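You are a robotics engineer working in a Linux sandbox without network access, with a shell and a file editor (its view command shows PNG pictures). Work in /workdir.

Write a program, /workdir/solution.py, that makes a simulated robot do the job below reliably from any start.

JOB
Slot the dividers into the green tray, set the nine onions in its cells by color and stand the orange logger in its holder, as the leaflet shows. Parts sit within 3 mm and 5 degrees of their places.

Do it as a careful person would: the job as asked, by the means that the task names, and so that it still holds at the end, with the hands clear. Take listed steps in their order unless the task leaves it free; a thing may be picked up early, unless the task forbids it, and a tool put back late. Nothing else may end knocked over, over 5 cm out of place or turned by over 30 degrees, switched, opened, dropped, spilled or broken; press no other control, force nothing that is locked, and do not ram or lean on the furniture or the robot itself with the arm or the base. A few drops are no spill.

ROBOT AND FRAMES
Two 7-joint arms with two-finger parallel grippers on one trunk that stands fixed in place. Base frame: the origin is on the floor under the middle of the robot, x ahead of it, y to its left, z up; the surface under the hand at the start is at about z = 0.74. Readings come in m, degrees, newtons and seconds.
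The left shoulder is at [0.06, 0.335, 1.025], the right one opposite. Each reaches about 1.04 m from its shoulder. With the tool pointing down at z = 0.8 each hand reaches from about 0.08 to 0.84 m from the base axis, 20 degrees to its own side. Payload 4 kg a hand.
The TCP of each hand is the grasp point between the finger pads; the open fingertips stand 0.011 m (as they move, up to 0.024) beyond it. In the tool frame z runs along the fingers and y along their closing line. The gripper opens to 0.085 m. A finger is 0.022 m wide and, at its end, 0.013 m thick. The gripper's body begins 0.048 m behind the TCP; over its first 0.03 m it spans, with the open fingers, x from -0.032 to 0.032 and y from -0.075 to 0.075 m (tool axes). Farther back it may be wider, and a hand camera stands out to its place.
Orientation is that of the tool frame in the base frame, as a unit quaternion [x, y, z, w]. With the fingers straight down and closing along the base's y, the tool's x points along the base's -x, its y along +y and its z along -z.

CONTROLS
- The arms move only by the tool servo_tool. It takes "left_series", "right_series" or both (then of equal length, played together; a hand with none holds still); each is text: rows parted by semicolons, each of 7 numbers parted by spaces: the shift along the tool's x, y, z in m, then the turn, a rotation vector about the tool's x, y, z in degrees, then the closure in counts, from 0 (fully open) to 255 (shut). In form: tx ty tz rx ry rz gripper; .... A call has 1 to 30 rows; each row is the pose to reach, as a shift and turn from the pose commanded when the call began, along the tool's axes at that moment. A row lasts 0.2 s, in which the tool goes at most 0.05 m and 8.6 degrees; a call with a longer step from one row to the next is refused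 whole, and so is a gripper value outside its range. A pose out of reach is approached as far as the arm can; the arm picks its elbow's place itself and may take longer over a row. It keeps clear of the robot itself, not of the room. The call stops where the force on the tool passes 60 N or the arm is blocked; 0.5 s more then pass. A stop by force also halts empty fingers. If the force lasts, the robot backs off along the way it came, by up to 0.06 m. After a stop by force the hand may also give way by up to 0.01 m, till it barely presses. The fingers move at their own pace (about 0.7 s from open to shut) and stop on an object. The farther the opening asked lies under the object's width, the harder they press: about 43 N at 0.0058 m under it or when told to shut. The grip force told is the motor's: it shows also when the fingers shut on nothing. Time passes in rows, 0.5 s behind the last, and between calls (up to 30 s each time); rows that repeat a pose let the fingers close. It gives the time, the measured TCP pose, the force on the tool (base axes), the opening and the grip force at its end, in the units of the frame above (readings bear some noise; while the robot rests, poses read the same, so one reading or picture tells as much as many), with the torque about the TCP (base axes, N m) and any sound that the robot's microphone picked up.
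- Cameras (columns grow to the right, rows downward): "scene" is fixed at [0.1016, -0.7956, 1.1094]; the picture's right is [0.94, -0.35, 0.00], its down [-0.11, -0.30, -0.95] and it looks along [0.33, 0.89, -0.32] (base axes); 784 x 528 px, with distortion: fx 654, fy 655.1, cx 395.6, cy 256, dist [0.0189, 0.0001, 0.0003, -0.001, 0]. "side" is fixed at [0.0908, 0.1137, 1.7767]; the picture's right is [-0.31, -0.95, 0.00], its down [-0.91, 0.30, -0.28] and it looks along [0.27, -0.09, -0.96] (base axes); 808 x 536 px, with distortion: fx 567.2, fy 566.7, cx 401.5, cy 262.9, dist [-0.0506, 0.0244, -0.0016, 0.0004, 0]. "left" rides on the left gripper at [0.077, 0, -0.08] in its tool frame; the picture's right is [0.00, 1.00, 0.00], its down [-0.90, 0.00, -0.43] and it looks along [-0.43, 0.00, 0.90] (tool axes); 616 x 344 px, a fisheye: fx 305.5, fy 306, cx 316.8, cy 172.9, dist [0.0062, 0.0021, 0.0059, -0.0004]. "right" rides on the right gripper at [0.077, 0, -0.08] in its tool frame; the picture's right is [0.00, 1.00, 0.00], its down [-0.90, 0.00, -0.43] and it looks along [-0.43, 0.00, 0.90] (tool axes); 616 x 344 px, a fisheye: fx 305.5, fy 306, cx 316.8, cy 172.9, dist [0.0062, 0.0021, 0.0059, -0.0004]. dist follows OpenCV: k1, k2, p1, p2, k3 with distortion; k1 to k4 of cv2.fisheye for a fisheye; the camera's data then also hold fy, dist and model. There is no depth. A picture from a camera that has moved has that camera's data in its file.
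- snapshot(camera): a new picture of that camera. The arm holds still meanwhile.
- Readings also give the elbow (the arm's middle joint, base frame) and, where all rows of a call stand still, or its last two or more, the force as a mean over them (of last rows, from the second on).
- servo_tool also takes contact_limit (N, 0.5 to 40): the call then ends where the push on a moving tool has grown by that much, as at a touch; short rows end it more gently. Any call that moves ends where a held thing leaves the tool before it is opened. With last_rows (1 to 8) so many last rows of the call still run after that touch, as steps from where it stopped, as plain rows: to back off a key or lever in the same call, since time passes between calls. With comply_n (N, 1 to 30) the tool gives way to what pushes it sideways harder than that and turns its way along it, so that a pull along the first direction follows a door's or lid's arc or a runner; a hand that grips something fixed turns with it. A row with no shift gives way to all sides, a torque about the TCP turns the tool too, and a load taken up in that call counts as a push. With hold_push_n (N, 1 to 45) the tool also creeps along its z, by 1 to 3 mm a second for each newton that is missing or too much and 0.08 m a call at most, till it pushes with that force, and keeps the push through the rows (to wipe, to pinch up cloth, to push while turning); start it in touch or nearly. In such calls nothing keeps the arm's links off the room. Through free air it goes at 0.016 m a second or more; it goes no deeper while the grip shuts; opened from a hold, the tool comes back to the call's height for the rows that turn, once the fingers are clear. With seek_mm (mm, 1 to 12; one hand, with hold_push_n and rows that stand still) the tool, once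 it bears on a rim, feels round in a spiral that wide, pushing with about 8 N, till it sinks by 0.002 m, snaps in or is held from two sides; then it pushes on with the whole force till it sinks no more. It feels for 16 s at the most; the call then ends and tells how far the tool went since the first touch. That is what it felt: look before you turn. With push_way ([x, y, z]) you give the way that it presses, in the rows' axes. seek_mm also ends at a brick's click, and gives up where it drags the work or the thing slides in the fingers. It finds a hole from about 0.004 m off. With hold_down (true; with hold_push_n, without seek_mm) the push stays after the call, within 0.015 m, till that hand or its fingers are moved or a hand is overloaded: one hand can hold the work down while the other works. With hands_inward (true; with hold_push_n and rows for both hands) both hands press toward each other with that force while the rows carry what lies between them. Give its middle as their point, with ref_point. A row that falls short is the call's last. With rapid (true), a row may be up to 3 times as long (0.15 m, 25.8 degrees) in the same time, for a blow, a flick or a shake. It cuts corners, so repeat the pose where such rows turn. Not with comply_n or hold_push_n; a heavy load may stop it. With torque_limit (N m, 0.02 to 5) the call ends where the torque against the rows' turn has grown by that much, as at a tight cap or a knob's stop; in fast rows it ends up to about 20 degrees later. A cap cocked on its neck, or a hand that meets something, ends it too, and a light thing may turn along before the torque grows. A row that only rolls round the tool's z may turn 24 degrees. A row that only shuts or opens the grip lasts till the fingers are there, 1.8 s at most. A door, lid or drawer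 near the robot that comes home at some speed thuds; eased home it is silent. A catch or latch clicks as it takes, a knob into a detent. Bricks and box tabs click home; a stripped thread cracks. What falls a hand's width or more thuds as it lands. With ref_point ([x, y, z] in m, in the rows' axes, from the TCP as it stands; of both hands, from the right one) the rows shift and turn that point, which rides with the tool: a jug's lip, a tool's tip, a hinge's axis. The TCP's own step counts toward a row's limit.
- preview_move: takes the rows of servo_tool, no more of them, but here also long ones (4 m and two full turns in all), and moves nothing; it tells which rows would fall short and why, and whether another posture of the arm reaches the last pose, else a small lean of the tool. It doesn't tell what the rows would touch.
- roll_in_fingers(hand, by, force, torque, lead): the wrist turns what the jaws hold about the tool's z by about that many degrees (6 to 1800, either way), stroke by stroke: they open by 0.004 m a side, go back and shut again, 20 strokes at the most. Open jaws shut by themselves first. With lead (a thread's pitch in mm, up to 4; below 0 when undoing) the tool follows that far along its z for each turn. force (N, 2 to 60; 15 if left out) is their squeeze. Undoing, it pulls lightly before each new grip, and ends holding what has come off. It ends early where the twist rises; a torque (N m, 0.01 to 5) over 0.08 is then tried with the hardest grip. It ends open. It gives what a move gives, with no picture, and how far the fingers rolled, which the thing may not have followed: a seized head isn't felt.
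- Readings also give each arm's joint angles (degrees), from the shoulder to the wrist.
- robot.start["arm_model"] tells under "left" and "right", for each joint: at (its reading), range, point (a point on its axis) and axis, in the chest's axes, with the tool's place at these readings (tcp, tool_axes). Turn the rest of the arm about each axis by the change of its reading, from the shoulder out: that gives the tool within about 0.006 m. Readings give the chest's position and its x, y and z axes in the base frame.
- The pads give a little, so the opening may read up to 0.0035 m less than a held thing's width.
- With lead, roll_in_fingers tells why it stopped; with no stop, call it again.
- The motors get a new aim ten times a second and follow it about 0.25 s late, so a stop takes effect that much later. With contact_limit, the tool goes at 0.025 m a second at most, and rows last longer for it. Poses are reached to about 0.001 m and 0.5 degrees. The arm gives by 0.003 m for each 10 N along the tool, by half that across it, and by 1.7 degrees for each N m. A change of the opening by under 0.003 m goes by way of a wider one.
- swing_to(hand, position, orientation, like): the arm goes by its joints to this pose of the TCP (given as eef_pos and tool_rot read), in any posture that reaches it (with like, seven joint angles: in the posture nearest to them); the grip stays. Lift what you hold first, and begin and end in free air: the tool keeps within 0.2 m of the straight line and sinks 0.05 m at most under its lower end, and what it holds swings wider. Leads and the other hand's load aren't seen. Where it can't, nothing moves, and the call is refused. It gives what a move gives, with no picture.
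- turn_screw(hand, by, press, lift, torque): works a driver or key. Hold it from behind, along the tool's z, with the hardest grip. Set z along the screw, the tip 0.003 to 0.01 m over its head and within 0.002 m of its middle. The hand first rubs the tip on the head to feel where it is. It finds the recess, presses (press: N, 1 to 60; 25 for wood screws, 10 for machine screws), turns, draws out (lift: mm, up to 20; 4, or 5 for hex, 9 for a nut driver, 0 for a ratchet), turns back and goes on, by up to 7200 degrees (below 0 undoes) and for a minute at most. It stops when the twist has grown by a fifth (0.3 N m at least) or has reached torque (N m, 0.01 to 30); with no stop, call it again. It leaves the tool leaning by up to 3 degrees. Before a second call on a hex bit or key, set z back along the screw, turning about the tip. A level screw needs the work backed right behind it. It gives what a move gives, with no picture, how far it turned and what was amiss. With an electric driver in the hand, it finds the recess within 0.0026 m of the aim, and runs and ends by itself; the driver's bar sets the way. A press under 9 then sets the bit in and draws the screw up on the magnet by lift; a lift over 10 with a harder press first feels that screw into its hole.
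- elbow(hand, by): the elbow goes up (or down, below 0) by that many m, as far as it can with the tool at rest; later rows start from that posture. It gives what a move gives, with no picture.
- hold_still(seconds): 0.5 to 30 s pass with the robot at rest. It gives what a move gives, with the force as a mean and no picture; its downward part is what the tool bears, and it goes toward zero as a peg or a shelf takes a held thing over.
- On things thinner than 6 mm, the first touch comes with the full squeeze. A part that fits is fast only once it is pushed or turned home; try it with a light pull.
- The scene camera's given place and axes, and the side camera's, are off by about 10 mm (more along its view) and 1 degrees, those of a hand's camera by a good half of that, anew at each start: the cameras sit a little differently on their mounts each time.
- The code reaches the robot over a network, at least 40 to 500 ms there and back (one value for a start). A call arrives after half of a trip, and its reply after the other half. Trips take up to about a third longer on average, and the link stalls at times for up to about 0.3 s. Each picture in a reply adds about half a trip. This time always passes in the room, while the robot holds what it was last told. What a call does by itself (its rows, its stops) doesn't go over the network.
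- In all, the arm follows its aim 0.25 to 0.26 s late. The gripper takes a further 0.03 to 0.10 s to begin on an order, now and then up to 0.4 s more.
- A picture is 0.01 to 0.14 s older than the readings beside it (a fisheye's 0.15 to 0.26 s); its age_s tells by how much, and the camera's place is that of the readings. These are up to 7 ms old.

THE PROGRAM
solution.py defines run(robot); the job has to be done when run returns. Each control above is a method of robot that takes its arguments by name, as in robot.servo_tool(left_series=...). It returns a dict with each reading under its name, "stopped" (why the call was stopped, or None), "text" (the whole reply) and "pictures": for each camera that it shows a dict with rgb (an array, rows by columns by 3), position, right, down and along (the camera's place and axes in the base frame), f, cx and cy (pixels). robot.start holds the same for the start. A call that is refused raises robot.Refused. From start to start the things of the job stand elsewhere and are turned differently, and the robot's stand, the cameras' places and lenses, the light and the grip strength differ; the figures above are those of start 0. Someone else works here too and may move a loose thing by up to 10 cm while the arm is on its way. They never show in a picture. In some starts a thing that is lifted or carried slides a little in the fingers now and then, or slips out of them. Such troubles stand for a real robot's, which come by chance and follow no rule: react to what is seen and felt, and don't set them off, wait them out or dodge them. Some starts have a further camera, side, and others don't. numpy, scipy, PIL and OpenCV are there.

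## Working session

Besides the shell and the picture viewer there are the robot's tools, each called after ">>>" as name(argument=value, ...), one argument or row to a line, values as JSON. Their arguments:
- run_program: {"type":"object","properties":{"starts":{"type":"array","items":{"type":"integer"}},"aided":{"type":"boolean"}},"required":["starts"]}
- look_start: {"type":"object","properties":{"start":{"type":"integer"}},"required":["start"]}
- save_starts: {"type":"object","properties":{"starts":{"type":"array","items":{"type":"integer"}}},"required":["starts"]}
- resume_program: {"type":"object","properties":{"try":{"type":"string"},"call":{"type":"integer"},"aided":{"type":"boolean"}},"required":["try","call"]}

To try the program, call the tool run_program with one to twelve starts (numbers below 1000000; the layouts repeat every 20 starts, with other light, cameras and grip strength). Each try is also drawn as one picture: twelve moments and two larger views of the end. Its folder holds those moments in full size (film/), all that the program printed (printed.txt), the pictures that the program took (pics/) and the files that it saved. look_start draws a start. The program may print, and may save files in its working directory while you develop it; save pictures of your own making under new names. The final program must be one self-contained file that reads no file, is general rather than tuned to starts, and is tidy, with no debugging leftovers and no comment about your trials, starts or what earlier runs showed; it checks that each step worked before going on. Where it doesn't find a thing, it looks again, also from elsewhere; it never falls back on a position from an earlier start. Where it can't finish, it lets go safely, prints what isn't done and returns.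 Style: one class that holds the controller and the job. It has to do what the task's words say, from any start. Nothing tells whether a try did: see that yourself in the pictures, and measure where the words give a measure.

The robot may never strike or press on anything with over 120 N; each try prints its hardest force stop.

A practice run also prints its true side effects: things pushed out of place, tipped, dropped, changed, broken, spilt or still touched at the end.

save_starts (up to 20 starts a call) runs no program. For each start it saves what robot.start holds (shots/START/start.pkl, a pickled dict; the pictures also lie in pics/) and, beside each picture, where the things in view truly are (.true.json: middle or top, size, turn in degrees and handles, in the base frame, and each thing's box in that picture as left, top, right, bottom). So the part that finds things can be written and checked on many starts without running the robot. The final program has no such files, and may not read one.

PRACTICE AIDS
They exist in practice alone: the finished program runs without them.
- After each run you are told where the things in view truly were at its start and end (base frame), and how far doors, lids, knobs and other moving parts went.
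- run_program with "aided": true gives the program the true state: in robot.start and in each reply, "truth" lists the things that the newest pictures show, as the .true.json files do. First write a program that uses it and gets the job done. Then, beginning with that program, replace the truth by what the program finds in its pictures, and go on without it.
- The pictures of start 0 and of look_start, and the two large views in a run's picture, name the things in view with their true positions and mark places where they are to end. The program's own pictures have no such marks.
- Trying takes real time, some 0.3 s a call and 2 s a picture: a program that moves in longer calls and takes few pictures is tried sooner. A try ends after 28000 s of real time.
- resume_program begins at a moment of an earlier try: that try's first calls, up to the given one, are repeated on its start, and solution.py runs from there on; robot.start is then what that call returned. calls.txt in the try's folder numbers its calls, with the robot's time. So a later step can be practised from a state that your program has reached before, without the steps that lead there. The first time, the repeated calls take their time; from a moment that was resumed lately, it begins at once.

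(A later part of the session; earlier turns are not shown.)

```bash
cd /workdir/dev; cat src/a_head.py src/b_vision.py
```

```text
"""Slots the dividers into the green tray, sets the onions in its cells and stands the logger in its cup.

Lengths are in metres and angles in degrees. A place is (x, y, yaw) on the table; a tool pose is
(x, y, z, yaw, pitch), with the fingers straight down at pitch 0. In the tray's frame the label
is at -y and the cup at +x.
"""
import itertools
from types import SimpleNamespace

import cv2
import numpy as np
from scipy.ndimage import gaussian_filter1d
from scipy.optimize import least_squares, minimize
from scipy.spatial import ConvexHull
from scipy.spatial.transform import Rotation

HANDS = ('left', 'right')
SIDE = {'left': 1, 'right': -1}

TABLE, FLOOR, RIM = 0.740, 0.745, 0.777
TABLE_MIDDLE, WORK_HALF_WIDTH = np.array([0.50, 0.0]), 0.62
TRAY_HALF = np.array([0.1217, 0.1127])
CELL_PITCH = np.array([0.080, 0.074])
CUP, CUP_RADIUS = np.array([0.138, 0.079]), 0.016
LABEL, LABEL_HALF = np.array([0.0, -0.124, 0.0]), np.array([0.036, 0.012])
DIVIDER_LENGTH = {'white': 0.235, 'blue': 0.217}
DIVIDER_HEIGHT, DIVIDER_THICKNESS = 0.032, 0.004
# How far the notches are from a divider's middle, and whether they open up or down.
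NOTCH_OFFSET, NOTCH_WAY = {'white': 0.040, 'blue': 0.037}, {'white': 1, 'blue': -1}
RACK_FLOOR, RACK_TOP, RACK_HALF = 0.750, 0.760, np.array([0.075, 0.072])
RACK_PITCH = 0.036
RACK_SLOTS = RACK_PITCH * (np.arange(4) - 1.5)
RACK_COMBS = ((-0.065, 0.0), (0.065, 0.0))
ONION_RADIUS, ONION_WAIST, ONION_HEIGHT = 0.0238, 0.0195, 0.050
LOGGER_RADIUS, LOGGER_HEIGHT, CAP_HEIGHT = 0.012, 0.058, 0.026
LEAFLET_HALF_WIDTH, LEAFLET_DEPTH, LEAFLET_TOP, LEAFLET_LEAN = 0.21, 0.195, 1.01, np.radians(30)
# The trays printed on the leaflet: across it, up its slope, half their width and half their height.
LEAFLET_ICONS = ([(x, slope, 0.034, 0.024) for x in (-0.133, 0.0, 0.133) for slope in (0.135, 0.223)]
                 + [(-0.168, 0.040, 0.030, 0.024), (0.0, 0.055, 0.042, 0.029), (0.131, 0.055, 0.034, 0.031)])

# How far an onion may seem off its place when it has just been set, and at the last look.
ONION_TOLERANCES = (0.002, 0.0026)
# The slots and the cup hold their things closer than these can be measured.
DIVIDER_TOLERANCE, LOGGER_TOLERANCE = 0.004, 0.006
# How far a divider that is home may feel off the height of the rim.
FELT_TOLERANCE = 0.002
TRIES = 6
NUDGES = np.array([(0, 0), (0.002, 0), (-0.002, 0), (0, 0.002), (0, -0.002)])
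UP = np.array([0.0, 0.0, 1.0])

WRIST = 0.31
CARRY, LOOK, OVERLOOK, HIGH = 0.88, 0.91, 0.97, 1.0
CAMERA_BEHIND = 0.077
# How much wider than a flat divider the fingers open.
FLAT_SLACK = 0.010
# Where the left hand holds a fallen divider's middle for the right hand to turn it.
TURNING_POINT = np.array([0.42, 0.22, 0.92])
ROW_SHIFT, ROW_TURN = 0.045, 8.0
SEARCH_SPOTS = [np.array([x, y]) for x in (0.30, 0.50, 0.72) for y in (-0.5, -0.3, -0.1, 0.1, 0.3, 0.5)]
STOPOVER_COST = 12
YAWS, PITCHES, RIGHTING_PITCH = np.arange(0, 360, 10), (0, -10, 10, -20, 18), 20
# The yaws in the tray's frame that put the fingers in the corners of a cell.
DIAGONALS = np.array([49, 131, 229, 311])
# The hand and wrist as balls: x, y, z in the tool's axes, and radius.
HAND_BALLS = np.array([(0, 0.03, 0.005, 0.025), (0, -0.03, 0.005, 0.025), (0, 0.045, -0.05, 0.04),
                       (0, -0.045, -0.05, 0.04), (0.08, 0, -0.09, 0.04), (0.04, 0, -0.17, 0.06),
                       (0, 0, -0.12, 0.055), (0, 0, -0.21, 0.055), (0, 0, -0.30, 0.06)])
# How far a half open hand stays within these balls.
HALF_OPEN_GAIN = 0.014
# The corners of the gripper's body, the camera and the wrist that come nearest to the table.
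HAND_CORNERS = np.array([(x, y, -0.048) for x in (-0.032, 0.032) for y in (-0.075, -0.025, 0.025, 0.075)]
                        + [(0.105, y, -0.06) for y in (-0.025, 0.025)]
                        + [(-0.05, y, z) for y in (-0.03, 0.03) for z in (-0.09, -0.13, -0.17, -0.21)])

# The leaflet's steps, with places in the tray: the dividers, the onions from the back row on, the logger.
SLOTS = [('white', (0.0, 0.037, 0.0)), ('white', (0.0, -0.037, 0.0)),
         ('blue', (0.040, 0.0, 90.0)), ('blue', (-0.040, 0.0, 90.0))]
ROWS = (('brown', 'white', 'red'), ('white', 'red', 'brown'), ('red', 'brown', 'white'))
SEATS = [(colour + ' onion', tuple(CELL_PITCH * (1 - column, 1 - row)))
         for row, colours in enumerate(ROWS) for column, colour in enumerate(colours)] + [('logger', tuple(CUP))]

# Hue, its tolerance and the least saturation, in pictures balanced on the table's grey.
COLOURS = {'green': (168, 30, 0.14), 'print': (160, 45, 0.07), 'yellow': (78, 16, 0.40),
           'blue': (225, 35, 0.20), 'red': (-12, 20, 0.25), 'brown': (50, 26, 0.20),
           'orange': (42, 28, 0.25), 'wood': (22, 25, 0.09)}


def wrap(angle, period=360.0):
    return (angle + period / 2) % period - period / 2


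def heading(yaw):
    return np.array([np.cos(np.radians(yaw)), np.sin(np.radians(yaw))])


def bearing(vector):
    return np.degrees(np.arctan2(vector[1], vector[0]))


def turned(points, yaw):
    cos, sin = heading(yaw)
    return np.asarray(points, float) @ np.array([[cos, sin], [-sin, cos]])


def placed(place, points):
    """Points given in the frame of a place, in the base frame."""
    return turned(points, place[2]) + place[:2]


def nested(place, inner):
    """A place given in the frame of another, in the base frame."""
    return np.r_[placed(place, inner[:2]), place[2] + inner[2]]


def relative(place, points):
    """Points given in the base frame, in the frame of a place."""
    return turned(np.asarray(points, float) - place[:2], -place[2])


def raised(points, height):
    points = np.asarray(points, float)
    return np.concatenate([points, np.broadcast_to(height, points.shape[:-1])[..., None]], -1)


def unit(vectors):
    return vectors / (np.linalg.norm(vectors, axis=-1, keepdims=True) + 1e-12)


def grid(xs, ys):
    return np.stack(np.meshgrid(xs, ys), -1)


def distance(a, b):
    return np.linalg.norm(np.asarray(a)[..., :2] - np.asarray(b)[..., :2], axis=-1)


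def thing_at(name, spot, level, radius=None, lying=None):
    """An onion or the logger, with the point to grip it by; lying is the way a fallen logger's cap points."""
    if name == 'logger':
        usual, waist, height, beyond = LOGGER_RADIUS, LOGGER_HEIGHT - CAP_HEIGHT / 2, LOGGER_HEIGHT, 0.019
    else:
        usual, waist, height, beyond = ONION_RADIUS, ONION_WAIST, ONION_HEIGHT, 0.014
    radius = radius or usual
    grip = np.r_[spot, level + (waist if lying is None else radius)]
    return SimpleNamespace(name=name, spot=grip[:2], level=level, radius=radius, lying=lying, grip=grip,
                           beyond=beyond, top=level + height, reach=radius if lying is None else waist)


def fingertip(gap):
    """How far the fingertips stand beyond the TCP at this opening."""
    return np.interp(gap, [0.022, 0.0485, 0.065, 0.085], [0.024, 0.0211, 0.0175, 0.011])


def finger_outline(gap):
    """Points round the fingertips at this opening, in the tool's axes."""
    across = np.outer([-1, 1], [gap / 2, gap / 2 + 0.013]).ravel()
    return raised(grid([-0.011, 0, 0.011], across), fingertip(gap)).reshape(-1, 3)


def make_view(picture, tcp, tool, gap, mount, cast):
    """A hand camera's picture with the fingers masked out, balanced on the table, whose colour is about the cast."""
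    frame = Rotation.from_matrix(np.c_[picture['right'], picture['down'], picture['along']]).as_matrix()
    view = SimpleNamespace(tcp=tcp, frame=frame, dist=np.array(picture['dist']),
                           focal=np.array([picture['f'], picture['fy']]),
                           centre=np.array([picture['cx'], picture['cy']]))
    aim(view, mount)
    rgb = picture['rgb'].astype(np.float32)
    pixels = grid(np.arange(rgb.shape[1]), np.arange(rgb.shape[0]))
    view.usable = (np.linalg.norm((pixels - view.centre) / view.focal, axis=-1) < 1.08).astype(np.float32)
    view.usable[:2] = view.usable[-2:] = view.usable[:, :2] = view.usable[:, -2:] = 0
    for side in (-1, 1):
        finger = [(x * half, side * (gap / 2 + y), fingertip(gap) - back)
                  for half, back, ys in ((0.012, -0.002, (-0.002, 0.010)), (0.012, 0.025, (0, 0.016)),
                                         (0.017, 0.052, (-0.008, 0.034 - 0.2 * gap)))
                  for x in (-1, 1) for y in ys]
        hull = cv2.convexHull(project(view, tcp + np.array(finger) @ tool.T).astype(np.int32))
        cv2.fillConvexPoly(view.usable, hull, 0)
        cv2.polylines(view.usable, [hull], True, 0, 9)
    table = raised(grid(np.arange(0.22, 0.8, 0.008), np.arange(-0.7, 0.7, 0.008)), TABLE)
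    greys = sample(rgb, project(view, table))[sees(view, table)] / cast
    greys = greys[(np.ptp(greys, axis=1) < 0.14 * greys.max(1)) & (greys.max(1) > 0.45)]
    view.rgb = rgb / (cast * (np.median(greys, 0) if len(greys) > 30 else 1)).astype(np.float32)
    view.light = view.rgb.mean(-1)
    view.hue, view.saturation = tint(cv2.GaussianBlur(view.rgb, (0, 0), 0.8))
    return view


def aim(view, mount):
    """Sets the camera's pose from its mount: a shift from the TCP and a turn, in its own axes."""
    view.eye = view.tcp + view.frame @ mount[:3]
    view.axes = view.frame @ Rotation.from_rotvec(mount[3:]).as_matrix()


def project(view, points):
    local = (points - view.eye) @ view.axes
    off_axis = np.hypot(local[..., 0], local[..., 1]) + 1e-12
    angle = np.minimum(np.arctan2(off_axis, local[..., 2]), 1.5)
    bent = angle * np.polyval(np.r_[view.dist[::-1], 1], angle ** 2)
    return view.centre + view.focal * local[..., :2] * (bent / off_axis)[..., None]


def sight_lines(view, pixels):
    flat = (np.asarray(pixels, float) - view.centre) / view.focal
    angle = bent = np.linalg.norm(flat, axis=-1, keepdims=True)
    for _ in range(4):
        angle = bent / np.polyval(np.r_[view.dist[::-1], 1], angle ** 2)
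    return np.concatenate([unit(flat) * np.sin(angle), np.cos(angle)], -1) @ view.axes.T


def to_plane(view, pixels, height):
    """Where the lines of sight through these pixels meet a level plane."""
    lines = sight_lines(view, pixels)
    return view.eye + lines * (height - view.eye[2]) / np.minimum(lines[..., 2:], -0.05)


def sample(image, pixels):
    """The image's values at these pixels, and zero outside it."""
    flat = pixels.reshape(-1, 1, 2).astype(np.float32)
    parts = [cv2.remap(image, flat[k:k + 30000], None, cv2.INTER_LINEAR) for k in range(0, len(flat), 30000)]
    return np.concatenate(parts).reshape(pixels.shape[:-1] + image.shape[2:])


def sees(view, points):
    return sample(view.usable, project(view, points)) > 0.99


def tint(rgb):
    level = rgb.mean(-1) + 0.02
    a, b = (rgb[..., 0] - rgb[..., 1]) / level, (rgb[..., 1] - rgb[..., 2]) / level
    return np.degrees(np.arctan2(b, a)), np.hypot(a, b)


def coloured(view, colour):
    """1 where the picture has this colour, else 0; or how light it is, or how clear an edge or a thin ridge."""
    if colour.endswith(' ridge'):
        ridge = cv2.morphologyEx(divider_signal(view, colour.split()[0]), cv2.MORPH_TOPHAT, np.ones((11, 11)))
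        return np.tanh(ridge / 0.15)
    if colour == 'light':
        return view.light
    if colour == 'edge':
        smooth = cv2.GaussianBlur(view.rgb, (0, 0), 1.2)
        return np.tanh(np.linalg.norm(cv2.morphologyEx(smooth, cv2.MORPH_GRADIENT, np.ones((3, 3))), axis=-1) / 0.15)
    if colour == 'white':
        return ((view.saturation < 0.18) & (view.light > 0.7)).astype(np.float32)
    hue, tolerance, least = COLOURS[colour]
    return ((abs(wrap(view.hue - hue)) < tolerance) & (view.saturation > least)).astype(np.float32)


def share(view, colour, points):
    """The share of the visible ones among these points that has the colour."""
    visible = sees(view, points)
    return (sample(coloured(view, colour), project(view, points)) * visible).sum(-1) / np.maximum(visible.sum(-1), 1)


def patch(x, y, half_x, half_y):
    xs, ys = (np.linspace(-half, half, 1 + int(half / 0.0019)) * (half > 0) for half in (half_x, half_y))
    return grid(x + xs, y + ys).reshape(-1, 2)


def border(half_x, half_y, half_width):
    return np.concatenate([patch(side * half_x, 0, half_width, half_y) for side in (-1, 1)]
                          + [patch(0, side * half_y, half_x, half_width) for side in (-1, 1)])


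def match(views, pattern, yaws, middle=TABLE_MIDDLE, span=(0.5, 0.85), cell=0.004):
    """The best place and score of a pattern, whose parts are (colour, height, points, weight)."""
    spots = grid(*(np.arange(-half, half, cell) for half in span)) + middle
    layers = {}
    for colour, height, _, _ in pattern:
        if (colour, height) not in layers:
            votes, count = 0, 0
            for view in views:
                pixels = project(view, raised(spots, height))
                votes = votes + sample(coloured(view, colour) * view.usable, pixels)
                count = count + sample(view.usable, pixels)
            layers[colour, height] = votes / np.maximum(count, 1)
    reach = int(max(np.linalg.norm(part[2], axis=1).max() for part in pattern) / cell) + 2
    best = (None, -np.inf)
    for yaw in yaws:
        kernels = {key: np.zeros((2 * reach + 1, 2 * reach + 1), np.float32) for key in layers}
        for colour, height, points, weight in pattern:
            columns, rows = np.round(turned(points, yaw) / cell).astype(int).T + reach
            np.add.at(kernels[colour, height], (rows, columns), weight / len(points))
        score = sum(cv2.filter2D(layers[key], -1, kernels[key], borderType=cv2.BORDER_CONSTANT) for key in layers)
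        if score.max() > best[1]:
            best = (np.r_[spots.reshape(-1, 2)[score.argmax()], yaw], float(score.max()))
    return best


def search_tray(views, yaws=range(0, 360, 4)):
    pattern = [('green', 0.765, patch(0, 0, 0.10, 0.09), 0.25),
               ('green', 0.765, border(*(TRAY_HALF - 0.008), 0.006), 0.5),
               ('green', 0.765, border(*(TRAY_HALF + 0.02), 0.012), -0.6),
               ('yellow', RIM, patch(*LABEL[:2], *(LABEL_HALF - 0.004)), 0.25)]
    place, score = match(views, pattern, yaws)
    return place if score > 0.4 else None


def search_rack(views):
    pattern = [('wood', 0.753, patch(0, 0, 0.068, 0.066), 1.0), ('wood', 0.753, border(0.086, 0.084, 0.01), -1.0),
               ('blue', 0.768, np.concatenate([patch(0, y, 0.107, 0.002) for y in RACK_SLOTS]), 2.0),
               ('blue', 0.768, border(0.125, 0.09, 0.01), -1.0)]
    place, score = match(views, pattern, np.arange(-90, 90, 3))
    return place if score > 0.55 else None


def search_leaflet(views):
    """The middle of the leaflet's foot, with y pointing behind it, found from its printed trays."""
    pattern = []
    for x, slope, _, _ in LEAFLET_ICONS:
        back, height = slope * np.sin(LEAFLET_LEAN), TABLE + slope * np.cos(LEAFLET_LEAN)
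        pattern += [('print', height, patch(x, back, 0.028, 0.012), 1 / 9),
                    ('print', height, patch(x + 0.066, back, 0.012, 0.012), -1 / 9)]
< truncated lines 314-401 >
...p.concatenate(misfits(v) + [0.02 * v[:3], 0.1 * v[3:]]), values,
                               loss='soft_l1', f_scale=0.3).x
    agreeing = [index[abs(misfit) < 0.9] for (index, *_), misfit in zip(edges, misfits(values))]
    place = tray + values[:3] * [1e-3, 1e-3, 0.3]
    outside = raised(placed(place, border(*(TRAY_HALF + 0.015), 0.004)), RIM)
    for view, index, edge in zip(views, agreeing, edges):
        walls = np.bincount(index // 40, minlength=4)
        if (min(walls[:2].sum(), walls[2:].sum()) < 10 or len(index) < 0.7 * len(edge[0])
                or share(view, 'green', outside) > 0.15):
            return None
    return place, None if mount is None else mount + values[3:] * [1e-3, 1e-3, 1e-3, 2e-3, 2e-3, 2e-3]


def locate_tray(views, guess):
    """The tray's place, whether it is still at the guess or has been moved, or None."""
    fit = fit_tray(views, guess)
    if fit is None or distance(fit[0], guess) > 0.012 or abs(fit[0][2] - guess[2]) > 4:
        rough = search_tray(views, guess[2] + np.arange(-60, 61, 4))
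        fit = None if rough is None else fit_tray(views, rough)
    return None if fit is None else fit[0]


def divider_signal(view, colour):
    """A picture in which dividers of this colour are bright."""
    return view.light if colour == 'white' else view.rgb[..., 2] - view.rgb[..., 0]


def measure_divider(view, guess, colour):
    """The place of a divider that stands in the rack near the guess, found from its top edge, or None."""
    signal, half, top = divider_signal(view, colour), DIVIDER_LENGTH[colour] / 2, RACK_FLOOR + DIVIDER_HEIGHT

    def ridge(points):
        across = turned([0, 1], guess[2])
        strips = [np.mean([sample(signal, project(view, raised(points + (offset + k) * across, top)))
                           for k in (-0.0008, 0, 0.0008)], 0) for offset in (0, -0.0045, 0.0045)]
        return strips[0] - np.maximum(strips[1], strips[2]), strips[0] - (strips[1] + strips[2]) / 2

    along = np.linspace(-0.75, 0.75, 40) * half
    lines = grid(np.arange(-0.012, 0.0121, 0.0004), np.arange(-0.12, 0.121, 0.004)).reshape(-1, 2)
    points = np.stack(np.broadcast_arrays(along, lines[:, :1] + lines[:, 1:] * along), -1)
    strength = np.tanh(ridge(placed(guess, points))[0] / 0.25).mean(1)
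    offset, slope = lines[strength.argmax()]
    line = np.r_[placed(guess, [0, offset]), guess[2] + np.degrees(np.arctan(slope))]
    if strength.max() < 0.25 or share(view, colour, raised(placed(line, raised(along[:, None], 0)), top)) < 0.7:
        return None
    step = 0.0002
    along = np.arange(-half - 0.05, half + 0.05, step)
    points = placed(line, raised(along[:, None], 0))
    profile = ridge(points)[1]
    present = np.clip(profile / max(np.percentile(profile[abs(along) < half], 30), 0.03), -0.2, 1)
    count = round(2 * half / step)
    start = np.convolve(present - 0.5, np.ones(count), 'valid').argmax()
    rise = gaussian_filter1d(profile, 4, order=1)
    ends = []
    for index, sign in ((start, 1), (start + count, -1)):
        near = np.arange(max(index - 20, 0), min(index + 21, len(along)))
        ends.append(near[(sign * rise[near]).argmax()])
    if not sees(view, raised(points[ends], top)).all():
        return None
    weights = np.linalg.norm(raised(points[ends], top) - view.eye, axis=1) ** -4.0
    return nested(line, [np.average(along[ends] + [half, -half], weights=weights), 0, 0])


def divider_miss(view, slot, colour):
    """How far a divider's ends are off the height of the rim, seen from aside; infinite if it is not in the slot."""
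    far_edge = -0.002 * np.sign(relative(slot, view.eye[:2])[1])
    lifts, misses = np.arange(-0.02, 0.036, 0.0004), []
    for end in (-0.075, 0.075):
        edge, top = (raised(placed(slot, patch(end, y, 0.015, 0)), RIM) for y in (far_edge, 0))
        blueness = sample(view.rgb, project(view, edge + lifts[:, None, None] * UP))[..., 2].mean(1)
        lift = lifts[gaussian_filter1d(blueness, 3, order=1).argmin()]
        present = any(share(view, colour, top + (lift - depth) * UP) > 0.5 for depth in (0, 0.012))
        misses.append(abs(lift) if present else np.inf)
    return max(misses)


def hide_slots(view, places, top):
    """Masks the top edges of dividers at these places out of the view."""
    edges = [project(view, raised(placed(place, patch(0, 0, 0.12, 0)), top)).astype(np.int32) for place in places]
    cv2.polylines(view.usable, edges, False, 0, 15)


def search_stray_divider(views, colour, flat, middle, yaws, levels):
    """The pose of the upper face of what looks like a divider lying flat, or else standing on its edge, or None."""
    half, found = DIVIDER_LENGTH[colour] / 2, []
    for level in levels:
        if flat:
            height, face = level + DIVIDER_THICKNESS, patch(0, 0, half - 0.008, 0.009)
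            pattern = [(colour, height, face, 0.5), ('edge', height, face, -0.5),
                       ('edge', height, border(half, DIVIDER_HEIGHT / 2, 0), 0.5)]
        else:
            height = level + DIVIDER_HEIGHT
            pattern = [(colour + ' ridge', height, patch(0, 0, half, 0), 1.0)]
            pattern += [(colour + ' ridge', height, patch(end * (half + 0.01), 0, 0.008, 0), -0.2) for end in (-1, 1)]
        place, score = match(views, pattern, yaws, middle, (0.3, 0.3), 0.002)
        found.append((score, np.r_[place[:2], height, place[2], 0]))
    score, pose = max(found, key=lambda option: option[0])
    return pose if score > 0.6 else None


def on_face(pose, half_length, half_width, points):
    """Points on the upper face of a divider, given as parts of its half length and half width."""
    return pose[:3] + points * [half_length, half_width] @ tool_axes(*pose[3:5])[:, :2].T


def fit_stray_divider(views, guess, colour, width):
    """The pose of a divider's upper face, which is this wide, fitted to its outline; or None."""
    def pixels_of(view, values, points):
        return project(view, on_face(values, DIVIDER_LENGTH[colour] / 2, values[5], points))

    def misfits(values):
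        return np.concatenate([((pixels_of(view, values, outline) - found) * normals).sum(1)[good]
                               for view, found, normals, good in edges])

    outline = np.concatenate([grid(np.linspace(-0.9, 0.9, 20), [-1, 1]).reshape(-1, 2),
                              grid([-1, 1], np.linspace(-0.5, 0.5, 4)).reshape(-1, 2)])
    values = np.r_[guess, width / 2]
    for window in (12, 8, 5, 3, 2):
        edges = []
        for view in views:
            pixels = pixels_of(view, values, outline)
            normals = unit(pixels_of(view, values, outline + 0.01 * np.trunc(outline)) - pixels)
            offsets, size = strongest_step(divider_signal(view, colour), pixels, normals, window)
            found = pixels + offsets[:, None] * normals
            edges.append((view, found, normals, (sample(view.usable, found) > 0.99) & (size > 0.01)))
        fit = least_squares(lambda v: np.r_[misfits(v), v[4] / 20, (v[5] - width / 2) / 0.001], values,
                            loss='cauchy', f_scale=0.7, x_scale=[0.001, 0.001, 0.001, 0.5, 0.5, 0.001])
        values = fit.x
    return values[:5] if (abs(fit.fun) < 1.2).sum() > 0.7 * len(outline) * len(views) else None


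def top_side(view, face, colour):
    """The side (1 for left) that a flat divider's top edge is on, going by its notches; 0 if they don't show."""
    half = DIVIDER_LENGTH[colour] / 2
    along = (NOTCH_OFFSET[colour] + np.arange(-0.012, 0.0121, 0.001)) / half
    strips = np.array([[raised(end * along[:, None], side * 0.55) for end in (-1, 1)] for side in (-1, 1)])
    shades = sample(view.rgb, project(view, on_face(face, half, DIVIDER_HEIGHT / 2, strips)))
    notches = np.linalg.norm(shades - np.median(shades, 2, keepdims=True), axis=-1).max(2).min(1)
    return (-1, 1)[notches.argmax()] * NOTCH_WAY[colour] * (notches.max() > 0.05 + 2 * notches.min())


def ball_rim(view, centres, radius, count):
    """Pixels on the silhouettes of balls, with their outward normals."""
    sight = unit(centres - view.eye)
    first = unit(np.cross(sight, view.axes[:, 1]))
    angles = np.arange(count)[:, None] * 2 * np.pi / count
    spokes = np.cos(angles) * first[..., None, :] + np.sin(angles) * np.cross(sight, first)[..., None, :]
    sine = np.clip(radius / np.linalg.norm(centres - view.eye, axis=-1), -1, 1)[..., None, None]
    rim = centres[..., None, :] + radius * (np.sqrt(1 - sine ** 2) * spokes - sine * sight[..., None, :])
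    pixels = project(view, rim)
    return pixels, unit(pixels - pixels.mean(-2, keepdims=True))


def roundness(view, centres, blur):
    """For each centre, how well an onion's silhouette there lies on the picture's edges (0 to 1)."""
    smooth = cv2.GaussianBlur(view.rgb, (0, 0), blur)
    dx, dy = (cv2.Sobel(smooth, -1, *order) * blur / 8 for order in ((1, 0), (0, 1)))
    tensor = np.dstack([(dx * dx - dy * dy).sum(-1), 2 * (dx * dy).sum(-1)])
    tensor /= (dx * dx + dy * dy).sum(-1)[..., None] + 0.018 ** 2
    pixels, normals = ball_rim(view, centres, ONION_RADIUS, 24)
    doubled = np.stack([normals[..., 0] ** 2 - normals[..., 1] ** 2, 2 * normals[..., 0] * normals[..., 1]], -1)
    usable = sample(view.usable, pixels)
    return ((sample(tensor, pixels) * doubled).sum(-1) * usable).sum(-1) / np.maximum(usable.sum(-1), 21)


def fit_onion(view, guess, level):
    """The onion that lies on this level near the guess, or None."""
    height = level + ONION_WAIST

    def rim(values):
        return ball_rim(view, np.r_[values[:2], height], values[2], 48)

    values = np.r_[guess, ONION_RADIUS]
    scale = view.focal[0] / np.linalg.norm(np.r_[guess, height] - view.eye)
    for window in (0.005, 0.003, 0.002):
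        pixels, normals = rim(values)
        offsets, size = strongest_step(view.rgb, pixels, normals, max(2, round(window * scale)), signed=False)
        found = pixels + offsets[:, None] * normals
        good = (sample(view.usable, found) > 0.99) & (size > 0.015)
        if good.sum() < 26:
            return None
        fit = least_squares(lambda v: np.r_[((rim(v)[0] - found) * normals).sum(1)[good] / scale,
                                            2 * (v[2] - ONION_RADIUS)],
                            values, loss='cauchy', f_scale=0.0005, x_scale=0.001)
        values = fit.x
    if (abs(fit.fun) < 0.0012).sum() < 26 or abs(values[2] - ONION_RADIUS) > 0.003:
        return None
    centre = np.r_[values[:2], height]
    skin = np.concatenate([ball_rim(view, centre, part * values[2], 24)[0] for part in (0.4, 0.6, 0.8)])
    skin = skin[sample(view.usable, skin) > 0.99]
    for colour in ('red', 'brown', 'white'):
        if sample(coloured(view, colour), skin).mean() > 0.7:
            return thing_at(colour + ' onion', values[:2], level, values[2])
    return None


def find_onions(view, level):
    """The onions within the view's steep part; level tells how high the ground is at a spot."""
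    height = TABLE + ONION_WAIST
    span = 1.25 * (view.eye[2] - height)
    axis = np.arange(-span, span, 0.003)
    spots = grid(axis, axis) + view.eye[:2]
    levels = level(spots)
    centres = raised(spots, levels + ONION_WAIST)
    wanted = sees(view, centres) & (distance(centres, view.eye) < np.where(levels > TABLE, 0.6, 1) * span)
    score = np.zeros(wanted.shape, np.float32)
    score[wanted] = roundness(view, centres[wanted], 1.3)
    peaks = (score == cv2.dilate(score, np.ones((15, 15)))) & (score > 0.42)
    return list(filter(None, (fit_onion(view, *peak) for peak in zip(spots[peaks], levels[peaks]))))


def fit_cap(view, centre):
    """The spot of an upright logger's cap, fitted to the orange round this centre, or None."""
    normals = heading(np.arange(32) * 360 / 32).T
    orange = view.rgb[..., 0] - view.rgb[..., 2]
    scale = view.focal[0] / np.linalg.norm(centre - view.eye)

    def rim(values):
        ring = values[:2] + values[2] * normals
        rings = [raised(ring, centre[2] + end * (CAP_HEIGHT / 2 - 0.001)) for end in (-1, 1)]
        pixels = project(view, np.concatenate(rings))
        return pixels[(pixels @ normals.T).argmax(0)]

    values = np.r_[centre[:2], LOGGER_RADIUS]
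    for window in (0.006, 0.003, 0.002):
        pixels = rim(values)
        offsets, size = strongest_step(orange, pixels, normals, max(2, round(window * scale)))
        found = pixels + offsets[:, None] * normals
        good = (sample(view.usable, found) > 0.99) & (size > 0.05)
        if good.sum() < 22:
            return None
        fit = least_squares(lambda v: ((rim(v) - found) * normals).sum(1)[good] / scale, values,
                            loss='cauchy', f_scale=0.0005, x_scale=0.001)
        values = fit.x
    if (abs(fit.fun) < 0.0012).sum() < 22 or abs(values[2] - LOGGER_RADIUS) > 0.0015:
        return None
    return values[:2]


def find_upright_loggers(view, level):
    """What looks like the upright logger: a green dot amid an orange cap."""
    redness = cv2.GaussianBlur(view.rgb[..., 0] - view.rgb[..., 1], (0, 0), 0.8)
    around = cv2.morphologyEx(redness, cv2.MORPH_CLOSE, cv2.getStructuringElement(cv2.MORPH_ELLIPSE, (13, 13)))
    dip = (around - redness) * view.usable
    for dot in np.argwhere((dip == cv2.dilate(dip, np.ones((9, 9)))) & (around > 0.15) & (dip > 0.4 * around)):
        ground = level(to_plane(view, dot[::-1], TABLE + LOGGER_HEIGHT)[:2])
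        top = to_plane(view, dot[::-1], ground + LOGGER_HEIGHT)
        if share(view, 'orange', top + raised(0.007 * heading(np.arange(0, 360, 30)).T, 0)) > 0.9:
            spot = fit_cap(view, top - CAP_HEIGHT / 2 * UP)
            if spot is not None and distance(spot, top) < 0.003:
                return [thing_at('logger', spot, ground)]
    return []


def find_fallen_loggers(view, level):
    """What looks like the logger on its side: an orange cap and a bright body between its shadows."""
    axis, found = TABLE + LOGGER_RADIUS, []
    pattern = [('orange', axis, patch(0, 0, 0.012, 0.011), 1.0), ('orange', axis, border(0.018, 0.017, 0.002), -1.0),
               ('light', axis, patch(-0.029, 0, 0.012, 0.008), 2.0)]
    pattern += [('light', axis, patch(-0.029, side * 0.015, 0.012, 0), -1.0) for side in (-1, 1)]
    mask = cv2.morphologyEx(coloured(view, 'orange') * view.usable, cv2.MORPH_CLOSE, np.ones((5, 5)))
    _, _, stats, middles = cv2.connectedComponentsWithStats(mask.astype(np.uint8))
    for spot, pixels in zip(to_plane(view, middles[1:], axis), stats[1:, cv2.CC_STAT_AREA]):
        area = pixels * (np.linalg.norm(spot - view.eye) / view.focal[0]) ** 2
        if 4e-4 < area < 11e-4 and distance(spot, view.eye) < 0.7 * (view.eye[2] - axis) and level(spot[:2]) == TABLE:
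            place, score = match([view], pattern, np.arange(0, 360, 5), spot[:2], (0.055, 0.055), 0.001)
            if score > 1.35 and sees(view, raised(placed(place, patch(-0.016, 0, 0.029, 0.016)), axis)).all():
                found.append(thing_at('logger', place[:2], TABLE, lying=place[2]))
    return found
```

```bash
cd /workdir/dev; sed -n 154,246p src/b_vision.py; cat src/c_geom.py src/d_robot.py
```

```text
        pattern += [('print', height, patch(x, back, 0.028, 0.012), 1 / 9),
                    ('print', height, patch(x + 0.066, back, 0.012, 0.012), -1 / 9)]
    place, score = match(views, pattern, np.arange(-130, -49, 3), np.array([0.7, 0.0]), (0.4, 0.75))
    return fit_leaflet(views, place) if score > 0.25 else None


def fit_leaflet(views, guess):
    """The leaflet's place at which its printed trays stand out best from the paper round them."""
    inner = np.concatenate([patch(*icon) for icon in LEAFLET_ICONS])[::3]
    outer = np.concatenate([border(half_x + 0.009, half_y + 0.005, 0.004) + (x, slope)
                            for x, slope, half_x, half_y in LEAFLET_ICONS])[::3]
    prints = [cv2.GaussianBlur(coloured(view, 'print') * view.usable, (0, 0), 1.5) for view in views]

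    def ink(place, points):
        spots = raised(placed(place, points * [1, np.sin(LEAFLET_LEAN)]), TABLE + points[:, 1] * np.cos(LEAFLET_LEAN))
        pixels = [project(view, spots) for view in views]
        return (sum(sample(image, where).sum() for image, where in zip(prints, pixels))
                / (1 + sum(sample(view.usable, where).sum() for view, where in zip(views, pixels))))

    return minimize(lambda place: ink(place, outer) - ink(place, inner), guess, method='Nelder-Mead',
                    options={'initial_simplex': guess + np.diag([0.015, 0.015, 4, 0])[:, :3], 'maxfev': 120}).x


def hide_leaflet(view, leaflet):
    """Masks the leaflet out of the view, so that its print is not taken for things."""
    lines = sight_lines(view, grid(np.arange(view.rgb.shape[1]), np.arange(view.rgb.shape[0])))
    normal = np.r_[turned([0, np.cos(LEAFLET_LEAN)], leaflet[2]), -np.sin(LEAFLET_LEAN)]
    lengths = (np.r_[leaflet[:2], TABLE] - view.eye) @ normal / (lines @ normal + 1e-9)
    hits = view.eye + lengths[..., None] * lines
    view.usable[(lengths > 0) & (abs(relative(leaflet, hits[..., :2])[..., 0]) < LEAFLET_HALF_WIDTH)
                & (hits[..., 2] > TABLE) & (hits[..., 2] < LEAFLET_TOP)] = 0


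def strongest_step(image, pixels, normals, window, signed=True):
    """Along each normal, the offset of the steepest fall (or change) of the image, and its size."""
    offsets = np.arange(-window - 3, window + 3.01, 0.25)
    profiles = sample(image, pixels[:, None] + offsets[:, None] * normals[:, None])
    slope = -4 * gaussian_filter1d(profiles, 3.5, axis=1, order=1)
    slope = slope if signed else np.linalg.norm(slope, axis=-1)
    rows, peak = np.arange(len(slope)), slope[:, 12:-12].argmax(1) + 12
    before, top, after = (slope[rows, peak + k] for k in (-1, 0, 1))
    return offsets[peak] + 0.25 * np.clip((before - after) / (2 * (before - 2 * top + after) - 1e-9), -1, 1), top


def tray_outline(view, tray):
    """Points of the tray's silhouette, with the wall's direction and normal at each."""
    outward = np.repeat([(1, 0), (-1, 0), (0, 1), (0, -1)], 40, axis=0)
    along = abs(outward[:, ::-1])
    points = placed(tray, (outward + along * np.tile(np.linspace(-0.92, 0.92, 40), 4)[:, None]) * TRAY_HALF)
    outward, along = raised(turned(outward, tray[2]), 0), raised(turned(along, tray[2]), 0)
    facing = ((view.eye - raised(points, 0)) * outward).sum(1) > 0
    points = raised(points, np.where(facing, TABLE, RIM))
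    grazing = unit(np.cross(along, view.eye - points))
    grazing *= np.sign((grazing * (outward + [0, 0, 0.01])).sum(1))[:, None]
    rounding = 0.001 * (grazing - outward - np.where(facing, -1, 1)[:, None] * [0, 0, 1])
    return points + rounding, along, outward, facing


def tray_edges(view, tray, window):
    """Where the green ends near the expected silhouette: which points, their pixels and normals."""
    points, along, outward, facing = tray_outline(view, tray)
    pixels = project(view, points)
    normals = unit(project(view, points + 0.001 * along) - pixels)[:, ::-1] * [1, -1]
    normals *= np.sign(((project(view, points + 0.001 * outward) - pixels) * normals).sum(1))[:, None]
    green = view.rgb[..., 1] - view.rgb[..., 0]
    found = pixels + strongest_step(green, pixels, normals, window)[0][:, None] * normals
    inside, outside = found - 3 * normals, found + 3 * normals
    good = ((sample(green, inside) > 0.08) & (abs(sample(green, outside)) < 0.07)
            & (sample(view.light, outside) > 0.4)
            & (sample(view.usable, inside) > 0.99) & (sample(view.usable, outside) > 0.99))
    return np.flatnonzero(good), found[good], normals[good], np.where(facing, 0.3, 1.0)[good]


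def fit_tray(views, tray, mount=None):
    """Fits the tray's place to its silhouette, and with it the camera's mount if one is given.

    Returns the place and the mount, or None where too little of the silhouette agrees.
    """
    def misfits(values):
        if mount is not None:
            for view in views:
                aim(view, mount + values[3:] * [1e-3, 1e-3, 1e-3, 2e-3, 2e-3, 2e-3])
        place = tray + values[:3] * [1e-3, 1e-3, 0.3]
        return [((project(view, tray_outline(view, place)[0][index]) - found) * normals).sum(1) * weight
                for view, (index, found, normals, weight) in zip(views, edges)]

    values = np.zeros(3 if mount is None else 9)
    for window in (22, 12, 5, 3):
        edges = [tray_edges(view, tray + values[:3] * [1e-3, 1e-3, 0.3], window) for view in views]
        values = least_squares(lambda v: np.concatenate(misfits(v) + [0.02 * v[:3], 0.1 * v[3:]]), values,
                               loss='soft_l1', f_scale=0.3).x
    agreeing = [index[abs(misfit) < 0.9] for (index, *_), misfit in zip(edges, misfits(values))]
    place = tray + values[:3] * [1e-3, 1e-3, 0.3]


def tool_axes(yaw, pitch):
    """The tool's axes as columns. The camera looks along the yaw, and a pitch tips the fingers that way."""
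    angles = np.stack(np.broadcast_arrays(yaw, -np.asarray(pitch)), -1)
    return Rotation.from_euler('ZY', angles, degrees=True).as_matrix() * [-1, 1, -1]


def pose_of(position, axes):
    yaw = bearing(axes[:2, 1]) - 90
    return np.r_[position, yaw, np.degrees(np.arctan2(axes[:2, 2] @ heading(yaw), -axes[2, 2]))]


def at_height(pose, height):
    return np.r_[pose[:2], height, pose[3:]]


def upright(pose):
    """The pose with no more pitch than the wrist can carry about without flipping over."""
    return np.r_[pose[:4], max(pose[4], min(PITCHES))]


def steps(start, goal, shift, turn=ROW_TURN):
    """Evenly spaced poses after start, up to goal."""
    count = max(np.linalg.norm((goal - start)[:3]) / shift, np.linalg.norm((goal - start)[3:]) / turn, 1)
    return np.linspace(start, goal, int(np.ceil(count - 1e-6)) + 1)[1:]


def paced(path, shift):
    """Rows along a path of poses that start and end gently."""
    moves = np.diff(path, axis=0)
    lengths = np.maximum(np.linalg.norm(moves[:, :3], axis=1) / shift, np.linalg.norm(moves[:, 3:], axis=1) / ROW_TURN)
    marks = np.r_[0, np.cumsum(lengths + 1e-9)]
    count = int(np.ceil(marks[-1])) + 2
    speeds = np.minimum(np.minimum(np.arange(1, count + 1), np.arange(count, 0, -1)) / 2.5, 1)
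    times = np.cumsum(speeds) / speeds.sum() * marks[-1]
    return np.stack([np.interp(times, marks, column) for column in path.T], -1)


def box_gap(place, half, points):
    """How far these points are outside a box that stands at the place."""
    beyond = abs(relative(place, points)) - half
    return np.linalg.norm(np.maximum(beyond, 0), axis=-1) + np.minimum(beyond.max(-1), 0)


def held_balls(name, offset):
    """The hand as balls in the tool's axes, with the ends of what it holds if that is a divider."""
    colour, _, kind = name.partition(' ')
    ends = [(offset[0] + end * DIVIDER_LENGTH[colour], 0, 0.02, 0.02) for end in (-0.5, 0.5) if kind == 'divider']
    return np.array(list(HAND_BALLS) + ends)


def hand_for(spot):
    return 'left' if spot[1] > 0 else 'right'


def cheapest(options):
    return min(options, key=lambda option: option.cost)


def counts(gap):
    return int(round(np.clip(255 * (1 - gap / 0.085), 0, 255)))


class Job:
    """The controller and the job. A step that fails raises RuntimeError and is tried afresh."""

    def __init__(self, robot):
        self.robot = robot
        self.state = robot.start
        self.shoulder, self.roll_sign, self.mount, self.cast = {}, {}, {}, {}
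        self.pose, self.command, self.doubt = {}, {}, {}
        self.grip = dict.fromkeys(HANDS, 0)
        self.held = dict.fromkeys(HANDS)
        self.active, self.astray = 'left', False
        self.tray = self.rack = self.rack_slot = self.leaflet = None
        self.things, self.spare = [], []
        for hand in HANDS:
            model, picture = robot.start['arm_model'][hand], robot.start['pictures'][hand]
            self.shoulder[hand] = np.add(robot.start['chest position'], model['point'][1])
            self.roll_sign[hand] = np.sign(model['axis'][6][2])
            frame = np.c_[picture['right'], picture['down'], picture['along']]
            self.mount[hand] = np.r_[(picture['position'] - self.measured(hand)[0]) @ frame, 0, 0, 0]
            self.cast[hand] = np.percentile(picture['rgb'], 75, (0, 1))
            self.resync(hand)

    # Moving

    def measured(self, hand):
        return np.array(self.state[hand + '_eef_pos']), Rotation.from_quat(self.state[hand + '_tool_rot']).as_matrix()

    def gap(self, hand):
        return self.state[hand + '_finger_gap']

    def arm(self, hand, poses):
        """From the shoulder to the wrist, for these poses."""
        fingers = tool_axes(poses[..., 3], poses[..., 4])[..., 2]
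        return poses[..., :3] - WRIST * fingers - self.shoulder[hand]

    def facing(self, hand, spot):
        """The yaw that leaves the wrist in the middle of its roll above this spot."""
        return bearing(spot[:2] - self.shoulder[hand][:2]) + 180

    def handier(self, hand, place):
        """The half turn, or none, that makes the place's yaw the easier one for the wrist."""
        return np.array([0, 0, 180 * (abs(wrap(place[2] - self.facing(hand, place))) > 90)])

    def resync(self, hand, doubt=1.0):
        """Takes the measured pose as the commanded one, after a call that ended early."""
        self.command[hand] = self.measured(hand)
        self.pose[hand] = pose_of(*self.command[hand])
        self.doubt[hand] = doubt

    def follow(self, hand, poses, **options):
        """Plays the poses as rows. Returns False if a touch or the arm's reach ended them early."""
        poses = np.concatenate([poses, poses[-1:]])
        for part in np.array_split(poses, np.ceil(len(poses) / (30 if options else 21))):
            origin, axes = self.command[hand]
            turns = axes.T @ tool_axes(part[:, 3], part[:, 4])
            rows = np.c_[(part[:, :3] - origin) @ axes, Rotation.from_matrix(turns).as_rotvec(degrees=True)]
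            series = '; '.join(' '.join('%.6f' % value for value in row) + ' %d' % self.grip[hand] for row in rows)
            self.state = self.robot.servo_tool(**{hand + '_series': series}, **options)
            position, measured = self.measured(hand)
            goal, goal_axes = part[-1, :3], tool_axes(*part[-1, 3:])
            twist = Rotation.from_matrix(goal_axes.T @ measured).as_rotvec()
            if self.state['stopped'] or np.linalg.norm(position - goal) > 0.008 or np.linalg.norm(twist) > 0.05:
                self.resync(hand, 0.1 if self.state['stopped'] else 1.0)
                self.check_hold(hand)
                return False
            loaded = np.linalg.norm(self.state[hand + '_wrist_force']) > 2.5
            gain = 0 if loaded else self.doubt[hand] / (self.doubt[hand] + 1)
            self.doubt[hand] = self.doubt[hand] * (1 - gain) + 0.02
            self.command[hand] = (goal + gain * (position - goal),
                                  goal_axes @ Rotation.from_rotvec(gain * twist).as_matrix())
            self.pose[hand] = part[-1]
        self.check_hold(hand)
        return True

    def check_hold(self, hand):
        if self.held[hand] and self.gap(hand) < self.held[hand].least_gap:
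            lost, self.held[hand] = self.held[hand], None
            raise RuntimeError('the %s slipped out of the fingers' % lost.name)

    def near_turn(self, hand, pose):
        """The same pose, with its yaw counted from the hand's present one."""
        return np.r_[pose[:3], self.pose[hand][3] + wrap(pose[3] - self.pose[hand][3]), pose[4]]

    def glide(self, hand, pose, shift=0.025):
        """A short straight move through free air."""
        if not self.follow(hand, paced(np.array([self.pose[hand], self.near_turn(hand, pose)]), shift)):
            raise RuntimeError('the %s arm could not finish a move' % hand)

    def feel(self, hand, pose, limit, shift=0.002):
        """A slow straight move that ends at a touch. Returns True if there was none."""
        return self.follow(hand, steps(self.pose[hand], self.near_turn(hand, pose), shift, 1.0), contact_limit=limit)

    def rise(self, hand, height=CARRY):
        if self.pose[hand][2] < height - 0.002:
            self.glide(hand, at_height(self.pose[hand], height), 0.02)

    def set_gap(self, hand, gap):
        self.grip[hand] = counts(gap)
        self.state = self.robot.servo_tool(**{hand + '_series': '; '.join(['0 0 0 0 0 0 %d' % self.grip[hand]] * 2)})

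    def roll(self, hand, angle, back=0.0):
        """Draws a level hand back and rolls it about its fingers to this angle from having the camera on top."""
        axes = self.measured(hand)[1]
        turn = angle - bearing([axes[2, 0], -axes[2, 1]])
        rows = [(-back * min(k / 3, 1), turn * max(k - 3, 0) / 8, self.grip[hand]) for k in range(1, 12)]
        self.state = self.robot.servo_tool(**{hand + '_series': '; '.join('0 0 %.6f 0 0 %.6f %d' % r for r in rows)})
        self.resync(hand)

    def leaflet_gap(self, hand, poses):
        """How far the hand and what it holds stay from the leaflet and the space behind it, for each pose."""
        if self.leaflet is None:
            return np.ones(len(poses))
        balls = self.held[hand].balls if self.held[hand] else HAND_BALLS
        centres = poses[:, None, :3] + balls[:, :3] @ tool_axes(poses[:, 3], poses[:, 4]).transpose(0, 2, 1)
        x, y = np.moveaxis(relative(self.leaflet, centres[..., :2]), -1, 0)
        before = (centres[..., 2] - TABLE) * np.sin(LEAFLET_LEAN) - y * np.cos(LEAFLET_LEAN)
        outside = np.max([before, abs(x) - LEAFLET_HALF_WIDTH, centres[..., 2] - LEAFLET_TOP], 0)
        return (outside - balls[:, 3]).min(1)

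    def route(self, hand, goal):
        """A path to the goal that keeps off the shoulder, the leaflet and the ends of the wrist's roll."""
        start, goal = self.pose[hand].copy(), np.array(goal, float)
        ends = [bearing(self.arm(hand, upright(pose))) for pose in (start, goal)]
        roll = self.roll_sign[hand] * self.state[hand + '_joint angles'][6]
        roll += wrap(start[3] - ends[0] - 180 - roll)
        goal[3] = start[3] + ends[1] - ends[0] + wrap(goal[3] - ends[1] - 180) - roll
        least = min(0.33, *(np.linalg.norm(self.arm(hand, pose)[:2]) for pose in (start, goal)))
        back = np.r_[turned([0, -1], -90 if self.leaflet is None else self.leaflet[2]), 0, 0, 0]
        paths = []
        for pull in np.arange(0, 0.26, 0.05):
            corners = [start, upright(start), upright(start) + pull * back,
                       upright(goal) + pull * back, upright(goal), goal]
            path = np.concatenate([[start]] + [steps(a, b, 0.01, 3) for a, b in zip(corners, corners[1:])])
            arm = self.arm(hand, path)[:, :2]
            path[:, :2] += unit(arm) * np.maximum(least - np.linalg.norm(arm, axis=1), 0)[:, None]
            gaps = self.leaflet_gap(hand, path)
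            if gaps.min() >= min(0.02, gaps[0], max(gaps[-1], 0.002)) - 0.002:
                return path
            paths.append((gaps.min(), path))
        gap, path = max(paths, key=lambda option: option[0])
        if gap < 0:
            raise RuntimeError('the leaflet is in the way')
        return path

    def raise_elbow(self, hand, tolerance=45):
        """Brings the elbow back above the arm if it has swung out by more than the tolerance."""
        arm = unit(self.arm(hand, self.pose[hand]))
        elbow, up = (unit(v - v @ arm * arm) for v in (self.state[hand + '_elbow'] - self.shoulder[hand], UP))
        if elbow @ up < np.cos(np.radians(tolerance)):
            self.state = self.robot.elbow(hand=hand, by=0.25)
            self.resync(hand)

    def travel(self, hand, goal):
        """A move above the things on the table, with the other arm parked first."""
        if hand != self.active:
            self.park()
            self.active = hand
        self.rise(hand)
        for _ in range(3):
            arrived = self.follow(hand, paced(self.route(hand, goal), 0.03 if self.held[hand] else ROW_SHIFT))
            self.raise_elbow(hand, 45 if arrived else 5)
            if arrived:
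                return
        raise RuntimeError('the %s arm could not get to its place' % hand)

    def park(self):
        hand, outward = self.active, 38 * SIDE[self.active]
        self.travel(hand, np.r_[self.shoulder[hand][:2] + 0.37 * heading(outward), 0.96, 180 + outward, 0])

    def strain(self, hand, poses, margin=0.008):
        """A cost for working in each pose and above it: infinite out of reach or at the leaflet."""
        above = poses.copy()
        above[:, 2] = np.maximum(poses[:, 2], CARRY)
        arm = self.arm(hand, poses)
        near, far = np.linalg.norm(arm[:, :2], axis=1), np.linalg.norm(self.arm(hand, above), axis=1)
        roll = abs(wrap(poses[:, 3] - bearing(arm.T) - 180))
        room = np.minimum(self.leaflet_gap(hand, poses), self.leaflet_gap(hand, above))
        cost = ((roll / 100) ** 4 + (poses[:, 4] / 8) ** 2 + 60 * np.maximum(0.30 - near, 0)
                + 40 * np.maximum(far - 0.68, 0) + 100 * np.maximum(0.04 - room, 0))
        return np.where((near > 0.26) & (far < 0.722) & (roll < 140) & (room > margin), cost, np.inf)

    # Looking

    def view(self, hand, picture=None):
        picture = picture or self.robot.snapshot(camera=hand)['pictures'][hand]
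        view = make_view(picture, *self.measured(hand), self.gap(hand), self.mount[hand], self.cast[hand])
        view.hand = hand
        return view

    def look(self, hand, spot, yaw=None, ahead=0.06, height=LOOK):
        """A view in which the spot lies this far ahead of the point under the camera, as nearly as can be."""
        yaws = self.facing(hand, spot) + np.arange(-120, 121, 15) if yaw is None else np.array([yaw])
        shifts = grid(np.arange(-0.3, 0.301, 0.01), np.arange(-0.3, 0.301, 0.01)).reshape(-1, 2)
        shifts = shifts[np.argsort(np.linalg.norm(shifts, axis=1))]
        for tried in (shifts[:1], shifts[::3]):
            poses = np.array([np.r_[spot[:2] + heading(angle) * (CAMERA_BEHIND - ahead) + shift, height, angle, 0]
                              for angle in yaws for shift in tried])
            cost = self.strain(hand, poses) + 200 * np.tile(np.linalg.norm(tried, axis=1), len(yaws))
            cost[np.linalg.norm(self.arm(hand, poses)[:, :2], axis=1) < 0.28 + 0.6 * (height - LOOK)] = np.inf
            if np.isfinite(cost.min()):
                self.travel(hand, poses[cost.argmin()])
                view = self.view(hand)
                hide_leaflet(view, self.leaflet)
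                return view
        raise RuntimeError('there is no place to look from')

    def survey(self, hand, x):
        """Views of this arm's half of the table, from high places this far ahead."""
        side, views = SIDE[hand], []
        turn = 1 if self.roll_sign[hand] * self.state[hand + '_joint angles'][6] < 0 else -1
        for y, yaw in ((0.07 if turn == side else 0.19, 90), (0.33, 90), (0.22, 170)):
            self.travel(hand, np.array([x, side * y, HIGH, turn * yaw, 0]))
            views.append(self.view(hand))
        return views

    def search(self, find, name, views, near):
        """What find gives for these views or, failing that, for a view from above near or any other spot."""
        spots = sorted(SEARCH_SPOTS, key=lambda spot: (hand_for(spot) != hand_for(near), distance(spot, near)))
        sweep = ([self.look(hand_for(spot), spot, height=OVERLOOK)] for spot in [near] + spots)
        for views in itertools.chain([views], sweep):
            found = find(views)
            if found is not None:
                return found
        raise RuntimeError('the %s was not found' % name)

    def calibrate(self, hand):
        """Finds the camera's true mount from views of the tray in several directions, and returns those."""
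        for _ in range(3):
            facing = self.facing(hand, self.tray)
            turns = ((90, 0.05, LOOK), (0, -0.05, OVERLOOK), (0, 0.06, LOOK), (-90, -0.05, LOOK))
            views = [self.look(hand, self.tray[:2] + turned([0, aside], facing + turn), facing + turn, 0.075, height)
                     for turn, aside, height in turns]
            fit = fit_tray(views, self.tray, self.mount[hand])
            if fit:
                self.tray, self.mount[hand] = fit
                return views
            self.tray = self.search(search_tray, 'tray', views[-2:], self.tray)
        raise RuntimeError('the %s camera could not be set up on the tray' % hand)

    def find_tray(self, hand, turn, spot=(0, 0), ahead=0.0):
        """Measures the tray in a view of a spot within it, best its middle, and returns the view."""
        local = np.r_[spot, turn]
        for attempt in range(4):
            before = self.tray
            place = nested(before, local)
            view = self.look(hand, place, place[2], ahead + 0.005 * attempt, LOOK + 0.015 * attempt)
            self.tray = self.search(lambda views: locate_tray(views, before), 'tray', [view], before)
            self.things = [thing if thing.level == TABLE else
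                           thing_at(thing.name, placed(self.tray, relative(before, thing.spot)), FLOOR, thing.radius)
                           for thing in self.things]
            if distance(nested(self.tray, local), place) < 0.012 and distance(self.pose[hand], view.tcp) < 0.005:
                return view
        raise RuntimeError('the tray could not be measured')

    def level(self, spots):
        """The height of the ground at these spots."""
        inside = (box_gap(self.tray, TRAY_HALF, spots) < 0) | (distance(spots, placed(self.tray, CUP)) < CUP_RADIUS)
        return np.where(inside, FLOOR, TABLE)

    def note(self, view):
        """Brings the list of the onions and the logger up to date with a view."""
        loggers = find_upright_loggers(view, self.level) or find_fallen_loggers(view, self.level)
        found = [thing for thing in find_onions(view, self.level) + loggers
                 if abs(thing.spot[1]) < WORK_HALF_WIDTH and box_gap(self.rack, RACK_HALF, thing.spot) > 0]

        def gone(thing):
            in_sight = (distance(thing.spot, view.eye) < 0.7 * (view.eye[2] - TABLE) and thing.level == TABLE
                        and sample(view.usable, ball_rim(view, thing.grip, 0.03, 16)[0]).min() > 0.99)
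            return in_sight or any(distance(thing.spot, new.spot) < 0.03 for new in found)

        self.things = found + [thing for thing in self.things if not gone(thing)]

    def forget(self, spot):
        self.things = [thing for thing in self.things if distance(thing.spot, spot) > 0.025]
```

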